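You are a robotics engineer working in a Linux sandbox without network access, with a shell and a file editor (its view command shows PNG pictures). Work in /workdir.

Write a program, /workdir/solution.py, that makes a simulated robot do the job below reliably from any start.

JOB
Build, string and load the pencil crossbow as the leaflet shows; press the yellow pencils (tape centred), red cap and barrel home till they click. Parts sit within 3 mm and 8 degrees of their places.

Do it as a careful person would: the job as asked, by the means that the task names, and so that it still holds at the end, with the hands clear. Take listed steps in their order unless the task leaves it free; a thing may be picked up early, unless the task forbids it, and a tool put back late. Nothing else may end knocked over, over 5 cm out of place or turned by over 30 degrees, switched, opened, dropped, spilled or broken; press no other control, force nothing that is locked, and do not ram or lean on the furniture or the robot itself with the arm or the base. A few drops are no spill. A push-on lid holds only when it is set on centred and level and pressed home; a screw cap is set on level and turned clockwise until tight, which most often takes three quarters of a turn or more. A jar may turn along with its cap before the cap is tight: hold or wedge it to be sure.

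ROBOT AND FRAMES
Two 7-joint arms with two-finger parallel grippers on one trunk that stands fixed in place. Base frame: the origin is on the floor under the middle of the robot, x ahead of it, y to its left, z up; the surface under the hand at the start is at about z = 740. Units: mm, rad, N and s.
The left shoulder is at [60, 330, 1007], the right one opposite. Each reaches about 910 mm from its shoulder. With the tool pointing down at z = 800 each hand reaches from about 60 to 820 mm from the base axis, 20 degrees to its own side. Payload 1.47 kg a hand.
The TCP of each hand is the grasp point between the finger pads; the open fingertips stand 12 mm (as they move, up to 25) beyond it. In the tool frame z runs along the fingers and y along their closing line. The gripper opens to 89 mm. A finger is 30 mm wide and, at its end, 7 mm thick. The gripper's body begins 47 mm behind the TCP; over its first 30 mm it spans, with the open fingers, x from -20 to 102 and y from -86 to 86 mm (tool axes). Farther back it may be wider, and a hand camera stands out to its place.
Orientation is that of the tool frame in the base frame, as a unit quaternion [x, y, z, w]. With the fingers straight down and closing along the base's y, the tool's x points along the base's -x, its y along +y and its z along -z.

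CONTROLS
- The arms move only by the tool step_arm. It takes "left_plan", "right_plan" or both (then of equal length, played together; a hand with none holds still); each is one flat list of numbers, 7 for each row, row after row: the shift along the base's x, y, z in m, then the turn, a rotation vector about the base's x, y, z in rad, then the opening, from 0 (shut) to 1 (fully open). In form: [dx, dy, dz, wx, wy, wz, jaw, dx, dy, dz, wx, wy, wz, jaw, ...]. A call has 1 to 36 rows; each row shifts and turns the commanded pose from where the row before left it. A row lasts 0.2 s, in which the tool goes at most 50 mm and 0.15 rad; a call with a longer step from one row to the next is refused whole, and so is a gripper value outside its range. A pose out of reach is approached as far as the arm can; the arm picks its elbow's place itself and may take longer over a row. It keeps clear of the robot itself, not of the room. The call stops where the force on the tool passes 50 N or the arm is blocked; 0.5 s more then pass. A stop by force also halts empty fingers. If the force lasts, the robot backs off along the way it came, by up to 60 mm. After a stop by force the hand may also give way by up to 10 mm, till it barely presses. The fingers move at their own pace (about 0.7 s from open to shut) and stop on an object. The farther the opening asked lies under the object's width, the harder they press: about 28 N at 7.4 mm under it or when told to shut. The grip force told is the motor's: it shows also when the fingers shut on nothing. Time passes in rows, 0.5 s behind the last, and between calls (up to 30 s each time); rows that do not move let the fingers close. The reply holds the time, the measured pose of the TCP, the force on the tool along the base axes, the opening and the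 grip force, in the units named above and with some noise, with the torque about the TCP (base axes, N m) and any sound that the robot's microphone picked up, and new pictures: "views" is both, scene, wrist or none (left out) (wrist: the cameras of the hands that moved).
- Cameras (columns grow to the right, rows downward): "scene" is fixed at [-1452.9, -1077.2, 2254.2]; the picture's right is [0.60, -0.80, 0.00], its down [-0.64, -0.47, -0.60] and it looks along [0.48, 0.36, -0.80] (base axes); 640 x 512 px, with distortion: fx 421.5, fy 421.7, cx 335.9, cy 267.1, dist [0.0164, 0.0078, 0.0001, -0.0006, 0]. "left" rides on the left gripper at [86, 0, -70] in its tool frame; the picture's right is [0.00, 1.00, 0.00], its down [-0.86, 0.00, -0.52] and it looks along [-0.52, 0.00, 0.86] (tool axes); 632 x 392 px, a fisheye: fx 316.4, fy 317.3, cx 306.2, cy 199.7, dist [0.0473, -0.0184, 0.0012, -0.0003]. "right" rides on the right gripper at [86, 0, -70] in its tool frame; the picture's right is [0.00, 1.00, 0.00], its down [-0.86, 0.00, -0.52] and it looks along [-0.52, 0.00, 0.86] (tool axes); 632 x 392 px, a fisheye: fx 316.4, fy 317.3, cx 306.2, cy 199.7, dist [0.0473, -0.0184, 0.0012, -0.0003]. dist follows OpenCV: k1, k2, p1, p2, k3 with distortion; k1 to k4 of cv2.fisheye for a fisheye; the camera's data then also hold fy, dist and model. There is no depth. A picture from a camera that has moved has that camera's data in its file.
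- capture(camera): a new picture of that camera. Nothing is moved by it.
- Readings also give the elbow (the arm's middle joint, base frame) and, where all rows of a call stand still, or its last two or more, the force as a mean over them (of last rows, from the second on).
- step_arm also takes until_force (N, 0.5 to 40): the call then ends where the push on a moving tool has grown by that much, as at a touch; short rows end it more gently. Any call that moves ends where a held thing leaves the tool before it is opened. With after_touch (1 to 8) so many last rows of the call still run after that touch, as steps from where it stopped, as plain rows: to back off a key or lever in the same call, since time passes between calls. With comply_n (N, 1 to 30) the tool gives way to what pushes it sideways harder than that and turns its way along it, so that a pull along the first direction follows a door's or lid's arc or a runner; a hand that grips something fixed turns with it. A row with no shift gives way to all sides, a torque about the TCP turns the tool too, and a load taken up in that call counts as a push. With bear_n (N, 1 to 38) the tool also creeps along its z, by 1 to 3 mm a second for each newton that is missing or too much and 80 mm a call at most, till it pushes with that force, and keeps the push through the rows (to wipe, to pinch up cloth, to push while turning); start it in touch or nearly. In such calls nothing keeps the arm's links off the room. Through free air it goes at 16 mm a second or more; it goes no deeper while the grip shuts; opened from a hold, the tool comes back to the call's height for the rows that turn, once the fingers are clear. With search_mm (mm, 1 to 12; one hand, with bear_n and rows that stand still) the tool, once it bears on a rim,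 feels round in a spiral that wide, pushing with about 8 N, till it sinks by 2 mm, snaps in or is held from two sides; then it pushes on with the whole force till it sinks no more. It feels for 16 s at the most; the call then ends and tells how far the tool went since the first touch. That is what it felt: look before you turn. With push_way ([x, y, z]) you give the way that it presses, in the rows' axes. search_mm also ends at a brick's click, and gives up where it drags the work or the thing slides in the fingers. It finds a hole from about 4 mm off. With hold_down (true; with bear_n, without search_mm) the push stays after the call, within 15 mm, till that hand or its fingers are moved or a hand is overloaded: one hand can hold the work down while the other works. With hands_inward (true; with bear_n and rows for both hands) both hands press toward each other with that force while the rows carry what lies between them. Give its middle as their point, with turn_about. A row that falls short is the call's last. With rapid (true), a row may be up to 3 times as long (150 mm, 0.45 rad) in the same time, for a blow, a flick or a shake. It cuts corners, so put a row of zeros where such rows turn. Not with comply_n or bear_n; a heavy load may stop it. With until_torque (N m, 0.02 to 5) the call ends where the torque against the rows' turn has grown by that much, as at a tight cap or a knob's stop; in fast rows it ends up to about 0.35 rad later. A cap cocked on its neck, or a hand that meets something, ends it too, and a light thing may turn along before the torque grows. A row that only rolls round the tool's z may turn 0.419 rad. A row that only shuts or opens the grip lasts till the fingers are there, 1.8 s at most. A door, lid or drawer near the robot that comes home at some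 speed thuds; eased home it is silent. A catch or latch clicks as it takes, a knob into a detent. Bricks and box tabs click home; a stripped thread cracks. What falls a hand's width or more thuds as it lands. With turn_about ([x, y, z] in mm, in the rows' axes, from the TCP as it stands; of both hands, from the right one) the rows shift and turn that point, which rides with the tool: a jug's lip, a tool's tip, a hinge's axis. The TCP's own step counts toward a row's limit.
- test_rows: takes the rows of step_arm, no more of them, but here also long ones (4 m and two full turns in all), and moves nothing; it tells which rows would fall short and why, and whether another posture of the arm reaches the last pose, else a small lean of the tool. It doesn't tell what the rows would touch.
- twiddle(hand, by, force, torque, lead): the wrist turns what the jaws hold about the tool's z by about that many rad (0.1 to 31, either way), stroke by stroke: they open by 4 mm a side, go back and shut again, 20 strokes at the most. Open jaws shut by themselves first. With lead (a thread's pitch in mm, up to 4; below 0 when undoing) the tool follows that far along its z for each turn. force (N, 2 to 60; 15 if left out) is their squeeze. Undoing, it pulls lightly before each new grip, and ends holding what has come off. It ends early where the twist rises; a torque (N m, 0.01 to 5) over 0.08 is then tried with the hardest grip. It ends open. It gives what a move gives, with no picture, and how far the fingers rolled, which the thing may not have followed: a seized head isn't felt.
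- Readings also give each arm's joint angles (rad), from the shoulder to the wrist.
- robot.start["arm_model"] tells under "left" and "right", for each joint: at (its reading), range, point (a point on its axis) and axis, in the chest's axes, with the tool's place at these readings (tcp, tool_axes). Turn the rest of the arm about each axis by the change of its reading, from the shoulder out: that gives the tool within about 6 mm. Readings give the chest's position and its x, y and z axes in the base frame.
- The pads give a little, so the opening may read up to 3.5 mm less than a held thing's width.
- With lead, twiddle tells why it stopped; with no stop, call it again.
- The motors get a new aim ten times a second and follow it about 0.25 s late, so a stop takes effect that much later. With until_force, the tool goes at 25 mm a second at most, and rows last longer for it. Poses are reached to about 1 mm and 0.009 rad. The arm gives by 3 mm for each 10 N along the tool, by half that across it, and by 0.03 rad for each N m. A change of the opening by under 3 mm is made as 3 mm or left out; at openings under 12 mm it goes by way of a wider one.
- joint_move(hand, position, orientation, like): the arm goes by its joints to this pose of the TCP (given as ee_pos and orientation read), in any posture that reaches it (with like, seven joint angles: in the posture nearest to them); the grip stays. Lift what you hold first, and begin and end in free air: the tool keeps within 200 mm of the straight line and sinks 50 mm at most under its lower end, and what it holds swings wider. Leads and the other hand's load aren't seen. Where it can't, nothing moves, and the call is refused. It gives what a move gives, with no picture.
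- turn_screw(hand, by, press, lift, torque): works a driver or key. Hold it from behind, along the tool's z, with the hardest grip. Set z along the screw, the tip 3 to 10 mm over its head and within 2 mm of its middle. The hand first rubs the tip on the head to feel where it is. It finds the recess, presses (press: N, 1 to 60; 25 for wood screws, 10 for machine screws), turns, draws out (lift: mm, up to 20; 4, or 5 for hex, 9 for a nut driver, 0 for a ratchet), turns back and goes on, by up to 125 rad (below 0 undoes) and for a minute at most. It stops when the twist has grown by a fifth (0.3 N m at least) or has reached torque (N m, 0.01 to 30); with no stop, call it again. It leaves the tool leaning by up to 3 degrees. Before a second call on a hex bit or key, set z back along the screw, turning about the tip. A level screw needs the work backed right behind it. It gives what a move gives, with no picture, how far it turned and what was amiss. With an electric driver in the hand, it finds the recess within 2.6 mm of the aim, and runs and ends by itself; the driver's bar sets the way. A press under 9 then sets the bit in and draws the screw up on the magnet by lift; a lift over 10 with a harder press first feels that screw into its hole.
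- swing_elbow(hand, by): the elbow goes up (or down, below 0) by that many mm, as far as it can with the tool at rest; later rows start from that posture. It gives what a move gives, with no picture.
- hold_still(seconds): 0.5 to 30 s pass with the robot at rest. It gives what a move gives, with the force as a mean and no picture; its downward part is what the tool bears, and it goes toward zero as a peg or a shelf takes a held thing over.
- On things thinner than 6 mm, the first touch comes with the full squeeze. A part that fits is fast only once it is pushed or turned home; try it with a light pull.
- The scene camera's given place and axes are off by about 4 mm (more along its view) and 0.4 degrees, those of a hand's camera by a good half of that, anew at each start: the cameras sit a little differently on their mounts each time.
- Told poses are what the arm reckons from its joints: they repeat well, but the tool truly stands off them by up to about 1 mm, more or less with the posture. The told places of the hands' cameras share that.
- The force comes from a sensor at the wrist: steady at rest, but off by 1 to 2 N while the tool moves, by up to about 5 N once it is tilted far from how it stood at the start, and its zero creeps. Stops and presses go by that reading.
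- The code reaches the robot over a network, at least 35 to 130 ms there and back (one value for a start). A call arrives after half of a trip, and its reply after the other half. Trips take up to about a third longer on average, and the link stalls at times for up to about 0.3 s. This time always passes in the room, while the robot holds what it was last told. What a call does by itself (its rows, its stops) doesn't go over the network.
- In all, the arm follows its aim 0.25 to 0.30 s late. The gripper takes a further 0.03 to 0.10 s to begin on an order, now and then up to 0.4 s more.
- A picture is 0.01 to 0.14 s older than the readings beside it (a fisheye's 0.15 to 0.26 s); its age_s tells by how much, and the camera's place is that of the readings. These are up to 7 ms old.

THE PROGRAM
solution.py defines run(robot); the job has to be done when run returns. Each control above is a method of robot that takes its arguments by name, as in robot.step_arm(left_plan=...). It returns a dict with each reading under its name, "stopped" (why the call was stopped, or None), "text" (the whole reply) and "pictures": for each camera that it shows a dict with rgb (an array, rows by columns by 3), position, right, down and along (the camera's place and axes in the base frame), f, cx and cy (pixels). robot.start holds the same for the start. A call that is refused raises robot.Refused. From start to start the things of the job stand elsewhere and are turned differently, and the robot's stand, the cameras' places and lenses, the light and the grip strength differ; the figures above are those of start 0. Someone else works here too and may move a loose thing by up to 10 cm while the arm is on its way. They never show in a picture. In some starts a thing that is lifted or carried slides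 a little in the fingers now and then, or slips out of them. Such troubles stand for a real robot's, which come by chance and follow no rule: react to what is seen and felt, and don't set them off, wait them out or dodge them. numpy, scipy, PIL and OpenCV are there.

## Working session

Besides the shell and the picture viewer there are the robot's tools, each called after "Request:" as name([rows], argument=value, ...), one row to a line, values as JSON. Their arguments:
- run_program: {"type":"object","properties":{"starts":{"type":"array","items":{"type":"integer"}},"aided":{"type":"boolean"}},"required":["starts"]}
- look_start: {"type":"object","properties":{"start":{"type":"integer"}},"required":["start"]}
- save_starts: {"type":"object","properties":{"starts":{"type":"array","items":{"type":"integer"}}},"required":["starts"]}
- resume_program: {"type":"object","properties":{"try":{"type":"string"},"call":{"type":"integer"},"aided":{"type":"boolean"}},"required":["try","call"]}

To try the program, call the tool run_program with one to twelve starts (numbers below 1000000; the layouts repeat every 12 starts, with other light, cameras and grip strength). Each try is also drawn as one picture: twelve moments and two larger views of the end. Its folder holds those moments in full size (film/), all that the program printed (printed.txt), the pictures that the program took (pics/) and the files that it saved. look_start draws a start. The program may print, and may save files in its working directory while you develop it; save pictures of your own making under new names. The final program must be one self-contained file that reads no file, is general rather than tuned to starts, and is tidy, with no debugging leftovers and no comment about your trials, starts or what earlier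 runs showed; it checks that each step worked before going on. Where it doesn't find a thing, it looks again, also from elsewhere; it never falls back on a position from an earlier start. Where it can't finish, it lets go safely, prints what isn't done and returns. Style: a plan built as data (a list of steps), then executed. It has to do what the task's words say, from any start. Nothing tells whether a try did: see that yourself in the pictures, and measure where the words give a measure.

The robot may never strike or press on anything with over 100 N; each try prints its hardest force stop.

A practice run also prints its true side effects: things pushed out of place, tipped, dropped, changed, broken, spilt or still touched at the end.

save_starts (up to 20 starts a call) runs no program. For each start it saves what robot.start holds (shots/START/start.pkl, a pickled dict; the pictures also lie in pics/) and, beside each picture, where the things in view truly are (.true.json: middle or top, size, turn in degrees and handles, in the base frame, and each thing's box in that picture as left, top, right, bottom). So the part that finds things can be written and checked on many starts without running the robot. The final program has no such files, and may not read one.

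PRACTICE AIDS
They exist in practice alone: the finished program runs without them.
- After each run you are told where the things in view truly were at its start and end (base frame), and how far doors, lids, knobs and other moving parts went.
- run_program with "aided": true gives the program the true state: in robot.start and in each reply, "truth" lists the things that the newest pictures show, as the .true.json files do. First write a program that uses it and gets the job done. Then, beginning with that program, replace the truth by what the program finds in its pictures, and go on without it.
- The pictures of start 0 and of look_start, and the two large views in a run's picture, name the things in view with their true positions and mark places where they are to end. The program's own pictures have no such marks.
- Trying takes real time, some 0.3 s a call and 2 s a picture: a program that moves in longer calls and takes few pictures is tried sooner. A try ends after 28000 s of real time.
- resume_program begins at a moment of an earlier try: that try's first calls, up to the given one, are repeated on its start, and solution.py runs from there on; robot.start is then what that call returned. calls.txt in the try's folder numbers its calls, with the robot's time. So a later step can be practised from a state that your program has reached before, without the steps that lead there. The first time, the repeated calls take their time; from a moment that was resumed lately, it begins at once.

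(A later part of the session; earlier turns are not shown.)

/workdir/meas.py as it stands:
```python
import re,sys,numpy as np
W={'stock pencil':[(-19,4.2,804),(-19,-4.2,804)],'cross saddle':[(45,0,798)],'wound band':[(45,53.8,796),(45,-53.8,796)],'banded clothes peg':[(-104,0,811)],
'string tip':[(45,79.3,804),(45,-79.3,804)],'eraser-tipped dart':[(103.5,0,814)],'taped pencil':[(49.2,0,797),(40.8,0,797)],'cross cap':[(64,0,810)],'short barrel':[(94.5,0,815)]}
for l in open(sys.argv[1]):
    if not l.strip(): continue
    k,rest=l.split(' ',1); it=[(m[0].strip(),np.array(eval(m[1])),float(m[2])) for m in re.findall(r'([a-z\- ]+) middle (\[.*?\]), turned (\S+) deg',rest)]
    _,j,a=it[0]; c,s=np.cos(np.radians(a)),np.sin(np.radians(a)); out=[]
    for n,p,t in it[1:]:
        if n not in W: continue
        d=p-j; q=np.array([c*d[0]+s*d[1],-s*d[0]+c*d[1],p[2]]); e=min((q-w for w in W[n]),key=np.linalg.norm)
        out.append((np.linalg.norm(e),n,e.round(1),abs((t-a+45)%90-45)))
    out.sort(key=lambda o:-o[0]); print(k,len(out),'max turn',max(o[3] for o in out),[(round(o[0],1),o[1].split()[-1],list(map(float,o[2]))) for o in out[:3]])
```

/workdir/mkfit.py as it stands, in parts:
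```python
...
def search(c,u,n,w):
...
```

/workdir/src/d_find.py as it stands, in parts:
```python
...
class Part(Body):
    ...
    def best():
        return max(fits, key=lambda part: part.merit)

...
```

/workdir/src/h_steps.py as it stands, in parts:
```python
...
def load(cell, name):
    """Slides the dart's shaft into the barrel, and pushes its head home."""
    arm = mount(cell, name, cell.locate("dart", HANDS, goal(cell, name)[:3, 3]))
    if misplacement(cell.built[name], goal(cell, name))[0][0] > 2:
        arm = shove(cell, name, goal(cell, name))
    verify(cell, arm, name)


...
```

```bash
cd /workdir && export OMP_NUM_THREADS=1 && cat > ends_036.txt <<'EOF'
204 crossbow jig middle [338.0, 178.0, 774.0], turned -97.0 degrees; stock pencil middle [336.0, 196.0, 804.0], turned -97.0 degrees; stock pencil middle [344.0, 195.0, 804.0], turned -97.0 degrees; cross saddle middle [333.0, 134.0, 798.0], turned -7.0 degrees; wound band middle [279.0, 140.0, 796.0], turned -97.0 degrees; wound band middle [385.0, 127.0, 796.0], turned -96.0 degrees; banded clothes peg middle [349.0, 281.0, 811.0], turned -97.0 degrees; string tip middle [254.0, 143.0, 804.0], turned -97.0 degrees; string tip middle [411.0, 124.0, 804.0], turned 83.0 degrees; eraser-tipped dart middle [326.0, 76.0, 814.0], turned -97.0 degrees; taped pencil middle [333.0, 137.0, 797.0], turned -97.0 degrees; taped pencil middle [332.0, 129.0, 797.0], turned -97.0 degrees; cross cap middle [331.0, 115.0, 810.0], turned -97.0 degrees; short barrel middle [327.0, 85.0, 815.0], turned -97.0 degrees
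205 crossbow jig middle [509.0, 80.0, 774.0], turned -94.0 degrees; eraser-tipped dart middle [490.0, -53.0, 764.0], turned -91.0 degrees; cross cap middle [504.0, 16.0, 810.0], turned -94.0 degrees
206 crossbow jig middle [470.0, 40.0, 774.0], turned -93.0 degrees; stock pencil middle [467.0, 58.0, 804.0], turned -93.0 degrees; stock pencil middle [475.0, 58.0, 804.0], turned -93.0 degrees; wound band middle [416.0, -2.0, 796.0], turned -92.0 degrees; wound band middle [521.0, -8.0, 796.0], turned -93.0 degrees; banded clothes peg middle [476.0, 143.0, 811.0], turned -93.0 degrees; string tip middle [389.0, -1.0, 804.0], turned -93.0 degrees; string tip middle [546.0, -9.0, 804.0], turned 87.0 degrees; eraser-tipped dart middle [466.0, -62.0, 814.0], turned -93.0 degrees; taped pencil middle [468.0, -1.0, 797.0], turned -93.0 degrees; taped pencil middle [468.0, -9.0, 797.0], turned -93.0 degrees; cross cap middle [467.0, -24.0, 810.0], turned -93.0 degrees; short barrel middle [466.0, -54.0, 815.0], turned -93.0 degrees
207 crossbow jig middle [530.0, 129.0, 774.0], turned -76.0 degrees; stock pencil middle [522.0, 146.0, 804.0], turned -76.0 degrees; stock pencil middle [530.0, 148.0, 804.0], turned -76.0 degrees; cross saddle middle [541.0, 86.0, 798.0], turned -166.0 degrees; wound band middle [592.0, 98.0, 796.0], turned 104.0 degrees; wound band middle [490.0, 72.0, 796.0], turned -76.0 degrees; banded clothes peg middle [505.0, 230.0, 811.0], turned -76.0 degrees; string tip middle [617.0, 105.0, 804.0], turned 104.0 degrees; string tip middle [464.0, 66.0, 804.0], turned -76.0 degrees; eraser-tipped dart middle [555.0, 30.0, 814.0], turned -76.0 degrees; taped pencil middle [540.0, 89.0, 797.0], turned -76.0 degrees; taped pencil middle [542.0, 81.0, 797.0], turned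 -76.0 degrees; cross cap middle [545.0, 67.0, 810.0], turned -76.0 degrees; short barrel middle [553.0, 38.0, 815.0], turned -76.0 degrees
208 crossbow jig middle [443.0, 132.0, 774.0], turned -96.0 degrees; stock pencil middle [441.0, 151.0, 804.0], turned -96.0 degrees; stock pencil middle [449.0, 150.0, 804.0], turned -96.0 degrees; cross saddle middle [438.0, 88.0, 798.0], turned -96.0 degrees; wound band middle [385.0, 93.0, 796.0], turned 84.0 degrees; wound band middle [492.0, 81.0, 796.0], turned -96.0 degrees; banded clothes peg middle [455.0, 235.0, 811.0], turned -96.0 degrees; string tip middle [516.0, 79.0, 804.0], turned 84.0 degrees; string tip middle [360.0, 96.0, 804.0], turned -96.0 degrees; eraser-tipped dart middle [432.0, 30.0, 814.0], turned -96.0 degrees; taped pencil middle [439.0, 92.0, 797.0], turned -96.0 degrees; taped pencil middle [438.0, 83.0, 797.0], turned -96.0 degrees; cross cap middle [436.0, 69.0, 810.0], turned -96.0 degrees; short barrel middle [433.0, 39.0, 815.0], turned -96.0 degrees
209 crossbow jig middle [622.0, 64.0, 774.0], turned -89.0 degrees; stock pencil middle [618.0, 82.0, 804.0], turned -89.0 degrees; stock pencil middle [626.0, 83.0, 804.0], turned -89.0 degrees; cross saddle middle [624.0, 20.0, 798.0], turned 91.0 degrees; wound band middle [678.0, 20.0, 796.0], turned 91.0 degrees; wound band middle [570.0, 19.0, 796.0], turned -89.0 degrees; banded clothes peg middle [621.0, 168.0, 811.0], turned -89.0 degrees; string tip middle [702.0, 21.0, 804.0], turned 91.0 degrees; string tip middle [545.0, 18.0, 804.0], turned -89.0 degrees; eraser-tipped dart middle [625.0, -38.0, 814.0], turned -89.0 degrees; taped pencil middle [623.0, 24.0, 797.0], turned -89.0 degrees; taped pencil middle [623.0, 15.0, 797.0], turned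 -89.0 degrees; cross cap middle [624.0, 1.0, 810.0], turned -89.0 degrees; short barrel middle [625.0, -29.0, 815.0], turned -89.0 degrees
210 crossbow jig middle [482.0, 92.0, 774.0], turned -91.0 degrees; stock pencil middle [478.0, 111.0, 804.0], turned -91.0 degrees; stock pencil middle [486.0, 110.0, 804.0], turned -91.0 degrees; cross saddle middle [481.0, 48.0, 798.0], turned -91.0 degrees; wound band middle [427.0, 48.0, 796.0], turned 89.0 degrees; wound band middle [535.0, 47.0, 796.0], turned -90.0 degrees; banded clothes peg middle [484.0, 196.0, 811.0], turned -92.0 degrees; string tip middle [402.0, 48.0, 804.0], turned -91.0 degrees; string tip middle [559.0, 46.0, 804.0], turned 89.0 degrees; eraser-tipped dart middle [480.0, -11.0, 814.0], turned -90.0 degrees; taped pencil middle [481.0, 51.0, 797.0], turned -91.0 degrees; taped pencil middle [481.0, 43.0, 797.0], turned -91.0 degrees; cross cap middle [480.0, 29.0, 810.0], turned -91.0 degrees; short barrel middle [480.0, -1.0, 815.0], turned -91.0 degrees
211 crossbow jig middle [439.0, 180.0, 774.0], turned -89.0 degrees; stock pencil middle [434.0, 198.0, 804.0], turned -88.0 degrees; stock pencil middle [442.0, 199.0, 804.0], turned -88.0 degrees; cross saddle middle [440.0, 136.0, 798.0], turned 1.0 degrees; wound band middle [386.0, 134.0, 796.0], turned -88.0 degrees; wound band middle [494.0, 137.0, 796.0], turned -88.0 degrees; banded clothes peg middle [435.0, 284.0, 811.0], turned -88.0 degrees; string tip middle [361.0, 134.0, 804.0], turned -89.0 degrees; string tip middle [518.0, 138.0, 804.0], turned 92.0 degrees; eraser-tipped dart middle [442.0, 78.0, 814.0], turned -89.0 degrees; taped pencil middle [440.0, 140.0, 797.0], turned -89.0 degrees; taped pencil middle [440.0, 131.0, 797.0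], turned -89.0 degrees; cross cap middle [440.0, 117.0, 810.0], turned -89.0 degrees; short barrel middle [441.0, 87.0, 815.0], turned -89.0 degrees
212 crossbow jig middle [395.0, 35.0, 774.0], turned -96.0 degrees; stock pencil middle [393.0, 53.0, 804.0], turned -96.0 degrees; stock pencil middle [401.0, 53.0, 804.0], turned -96.0 degrees; cross saddle middle [391.0, -9.0, 798.0], turned -96.0 degrees; wound band middle [337.0, -4.0, 796.0], turned -95.0 degrees; wound band middle [445.0, -15.0, 796.0], turned -97.0 degrees; banded clothes peg middle [406.0, 138.0, 811.0], turned -96.0 degrees; string tip middle [469.0, -18.0, 804.0], turned 84.0 degrees; string tip middle [312.0, -1.0, 804.0], turned -96.0 degrees; eraser-tipped dart middle [385.0, -67.0, 814.0], turned -96.0 degrees; taped pencil middle [391.0, -6.0, 797.0], turned -96.0 degrees; taped pencil middle [390.0, -14.0, 797.0], turned -96.0 degrees; cross cap middle [389.0, -28.0, 810.0], turned -96.0 degrees; short barrel middle [386.0, -58.0, 815.0], turned -96.0 degrees
213 crossbow jig middle [482.0, 127.0, 774.0], turned -82.0 degrees; stock pencil middle [476.0, 144.0, 804.0], turned -82.0 degrees; stock pencil middle [484.0, 145.0, 804.0], turned -82.0 degrees; cross saddle middle [489.0, 83.0, 798.0], turned 98.0 degrees; wound band middle [540.0, 90.0, 796.0], turned -81.0 degrees; wound band middle [436.0, 75.0, 796.0], turned -82.0 degrees; banded clothes peg middle [468.0, 230.0, 811.0], turned -82.0 degrees; string tip middle [411.0, 71.0, 804.0], turned -82.0 degrees; string tip middle [566.0, 94.0, 804.0], turned 98.0 degrees; eraser-tipped dart middle [497.0, 26.0, 814.0], turned -82.0 degrees; taped pencil middle [488.0, 87.0, 797.0], turned -82.0 degrees; taped pencil middle [489.0, 78.0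, 797.0], turned -82.0 degrees; cross cap middle [491.0, 64.0, 810.0], turned -82.0 degrees; short barrel middle [496.0, 34.0, 815.0], turned -81.0 degrees
214 crossbow jig middle [475.0, 134.0, 774.0], turned -88.0 degrees; stock pencil middle [471.0, 152.0, 804.0], turned -88.0 degrees; stock pencil middle [479.0, 153.0, 804.0], turned -88.0 degrees; cross saddle middle [477.0, 90.0, 798.0], turned -178.0 degrees; wound band middle [530.0, 91.0, 796.0], turned 92.0 degrees; wound band middle [424.0, 88.0, 796.0], turned -88.0 degrees; banded clothes peg middle [472.0, 238.0, 811.0], turned -88.0 degrees; string tip middle [555.0, 92.0, 804.0], turned 92.0 degrees; string tip middle [398.0, 87.0, 804.0], turned -88.0 degrees; eraser-tipped dart middle [478.0, 31.0, 814.0], turned -88.0 degrees; taped pencil middle [476.0, 94.0, 797.0], turned -88.0 degrees; taped pencil middle [477.0, 85.0, 797.0], turned -88.0 degrees; cross cap middle [477.0, 71.0, 810.0], turned -88.0 degrees; short barrel middle [478.0, 41.0, 815.0], turned -88.0 degrees
215 crossbow jig middle [415.0, 72.0, 774.0], turned -90.0 degrees; stock pencil middle [411.0, 90.0, 804.0], turned -90.0 degrees; stock pencil middle [419.0, 90.0, 804.0], turned -90.0 degrees; wound band middle [361.0, 27.0, 796.0], turned 89.0 degrees; wound band middle [469.0, 28.0, 796.0], turned -90.0 degrees; banded clothes peg middle [415.0, 176.0, 811.0], turned -90.0 degrees; string tip middle [494.0, 27.0, 804.0], turned 90.0 degrees; string tip middle [336.0, 27.0, 804.0], turned -90.0 degrees; eraser-tipped dart middle [415.0, -31.0, 814.0], turned -89.0 degrees; taped pencil middle [415.0, 31.0, 797.0], turned -90.0 degrees; taped pencil middle [415.0, 23.0, 797.0], turned -90.0 degrees; cross cap middle [416.0, 8.0,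 810.0], turned -90.0 degrees; short barrel middle [416.0, -22.0, 815.0], turned -90.0 degrees
EOF
python meas.py ends_036.txt | sed 's/np.float64//g' | cut -c1-120; cat > q.py <<'EOF'
import glob, cv2, numpy as np, json, re, os
ims=[]
def num(f): return int(os.path.basename(f).split('_')[0])
for l in open('ends_036.txt'):
    k=l.split()[0]
    if k=='205': continue
    fs=sorted(glob.glob(f'runs/036_start{k}/pics/*t.png'),key=num)
    cap=np.array(eval(re.search(r'cross cap middle (\[.*?\])',l)[1])); best=None
    for f in fs[-8:]:
        j=json.load(open(f[:-3]+'json')); p=cap-np.array(j['position'])
        sc=np.degrees(np.arccos(p@np.array(j['along'])/np.linalg.norm(p)))+fs[::-1].index(f)*1.5
        if best is None or sc<best[0]: best=(sc,f)
    im=cv2.imread(best[1]); cv2.putText(im,k,(8,26),0,.9,(0,255,255),2); ims.append(im)
f=sorted(glob.glob('runs/037_start206/pics/*t.png'),key=num)[-5]; im=cv2.imread(f); cv2.putText(im,'206 rerun',(8,26),0,.9,(0,0,255),2); ims.append(im)
cv2.imwrite('v/a.png',np.vstack([np.hstack(ims[i:i+3]) for i in range(0,12,3)]))
EOF
python q.py
```

```text
204 13 max turn 1.0 [((1.7), 'peg', [0.4, -1.6, 0.0]), ((1.4), 'pencil', [1.4, -0.3, 0.0]), ((1.4), 'pencil', [1.4, 0.0,
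205 2 max turn 3.0 [((59.4), 'dart', [30.5, -9.7, -50.0]), ((0.6), 'cap', [0.2, -0.5, 0.0])]
206 12 max turn 1.0 [((2.1), 'band', [-0.2, 2.1, 0.0]), ((2.0), 'dart', [-1.4, 1.3, 0.0]), ((1.2), 'pencil', [1.2, 0.3, 
207 13 max turn 0.0 [((1.4), 'dart', [-1.4, 0.3, 0.0]), ((1.4), 'band', [0.6, 1.2, 0.0]), ((1.1), 'band', [0.1, -1.1, 0.
208 13 max turn 0.0 [((1.2), 'peg', [0.3, 1.2, 0.0]), ((1.2), 'tip', [0.1, -1.2, 0.0]), ((1.0), 'barrel', [-1.0, -0.2, 0
209 13 max turn 0.0 [((2.0), 'barrel', [-1.5, 1.4, 0.0]), ((1.9), 'dart', [-1.5, 1.2, 0.0]), ((1.6), 'saddle', [-1.0, 1.
210 13 max turn 1.0 [((1.5), 'tip', [-0.4, -1.5, 0.0]), ((1.5), 'barrel', [-1.5, -0.4, 0.0]), ((1.3), 'cap', [-1.0, -0.9
211 13 max turn 1.0 [((2.2), 'peg', [-0.1, -2.2, 0.0]), ((1.9), 'tip', [-1.6, -1.0, 0.0]), ((1.9), 'dart', [-1.5, 1.2, 0
212 13 max turn 1.0 [((1.3), 'pencil', [1.3, 0.3, 0.0]), ((1.3), 'barrel', [-1.1, 0.8, 0.0]), ((1.3), 'band', [-0.5, 1.2
213 13 max turn 1.0 [((1.6), 'dart', [-1.4, 0.8, 0.0]), ((1.5), 'band', [-0.3, -1.5, 0.0]), ((1.5), 'pencil', [1.5, 0.3,
214 13 max turn 0.0 [((1.5), 'barrel', [-1.5, -0.2, 0.0]), ((1.5), 'band', [-0.8, 1.2, 0.0]), ((1.2), 'pencil', [0.9, 0.
215 12 max turn 1.0 [((1.1), 'barrel', [-0.5, 1.0, 0.0]), ((1.0), 'band', [-1.0, 0.2, 0.0]), ((1.0), 'pencil', [1.0, 0.2
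```

View /workdir/v/a.png

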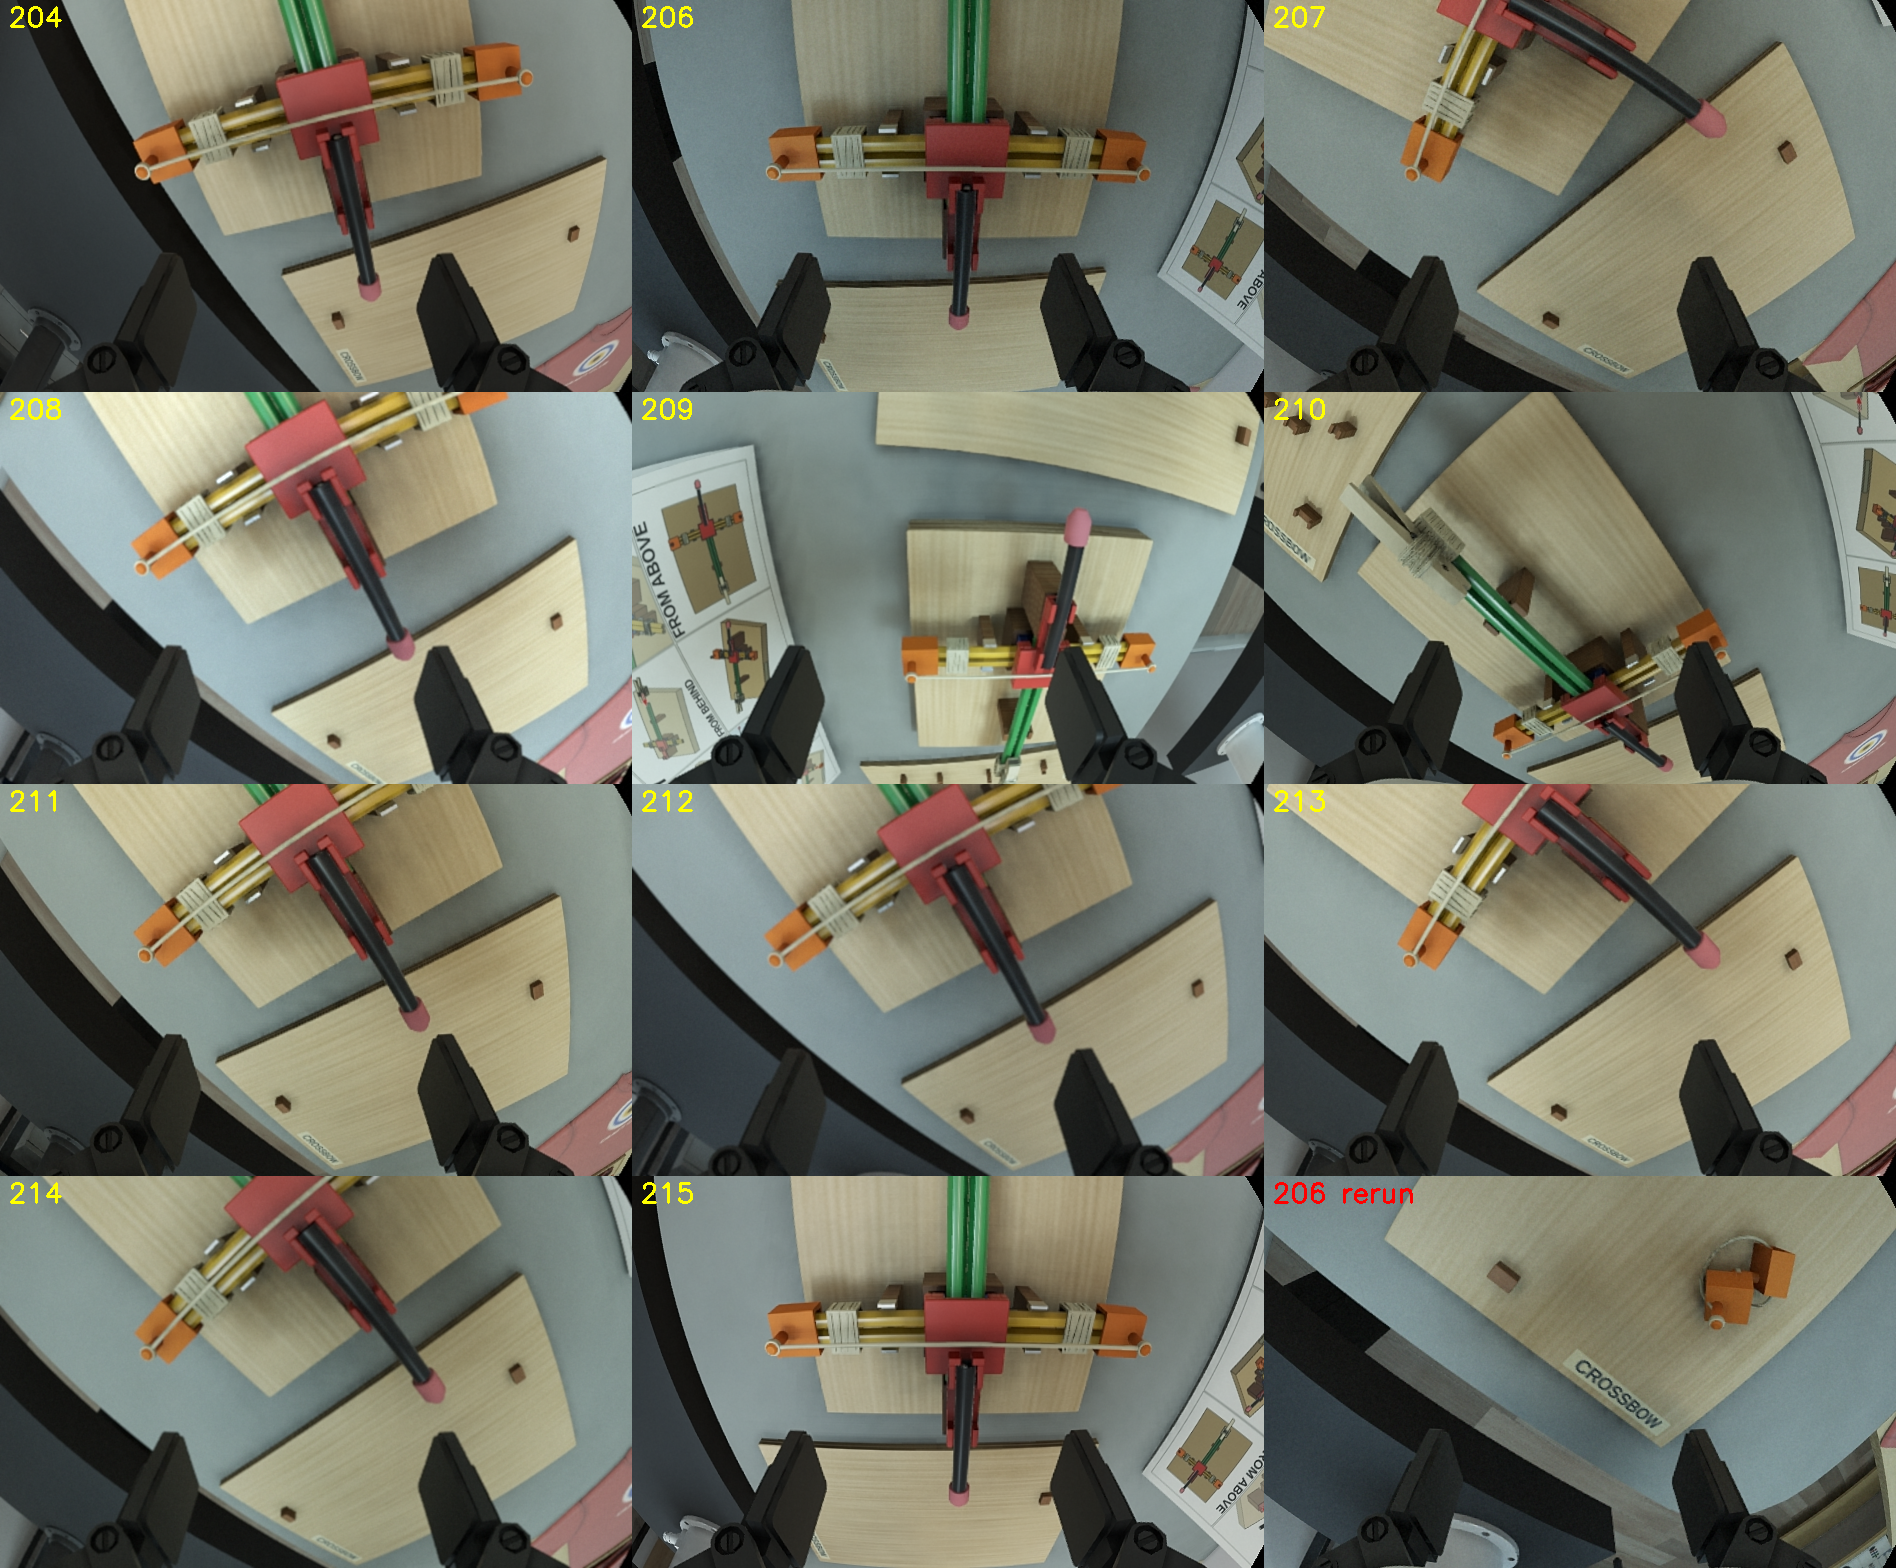

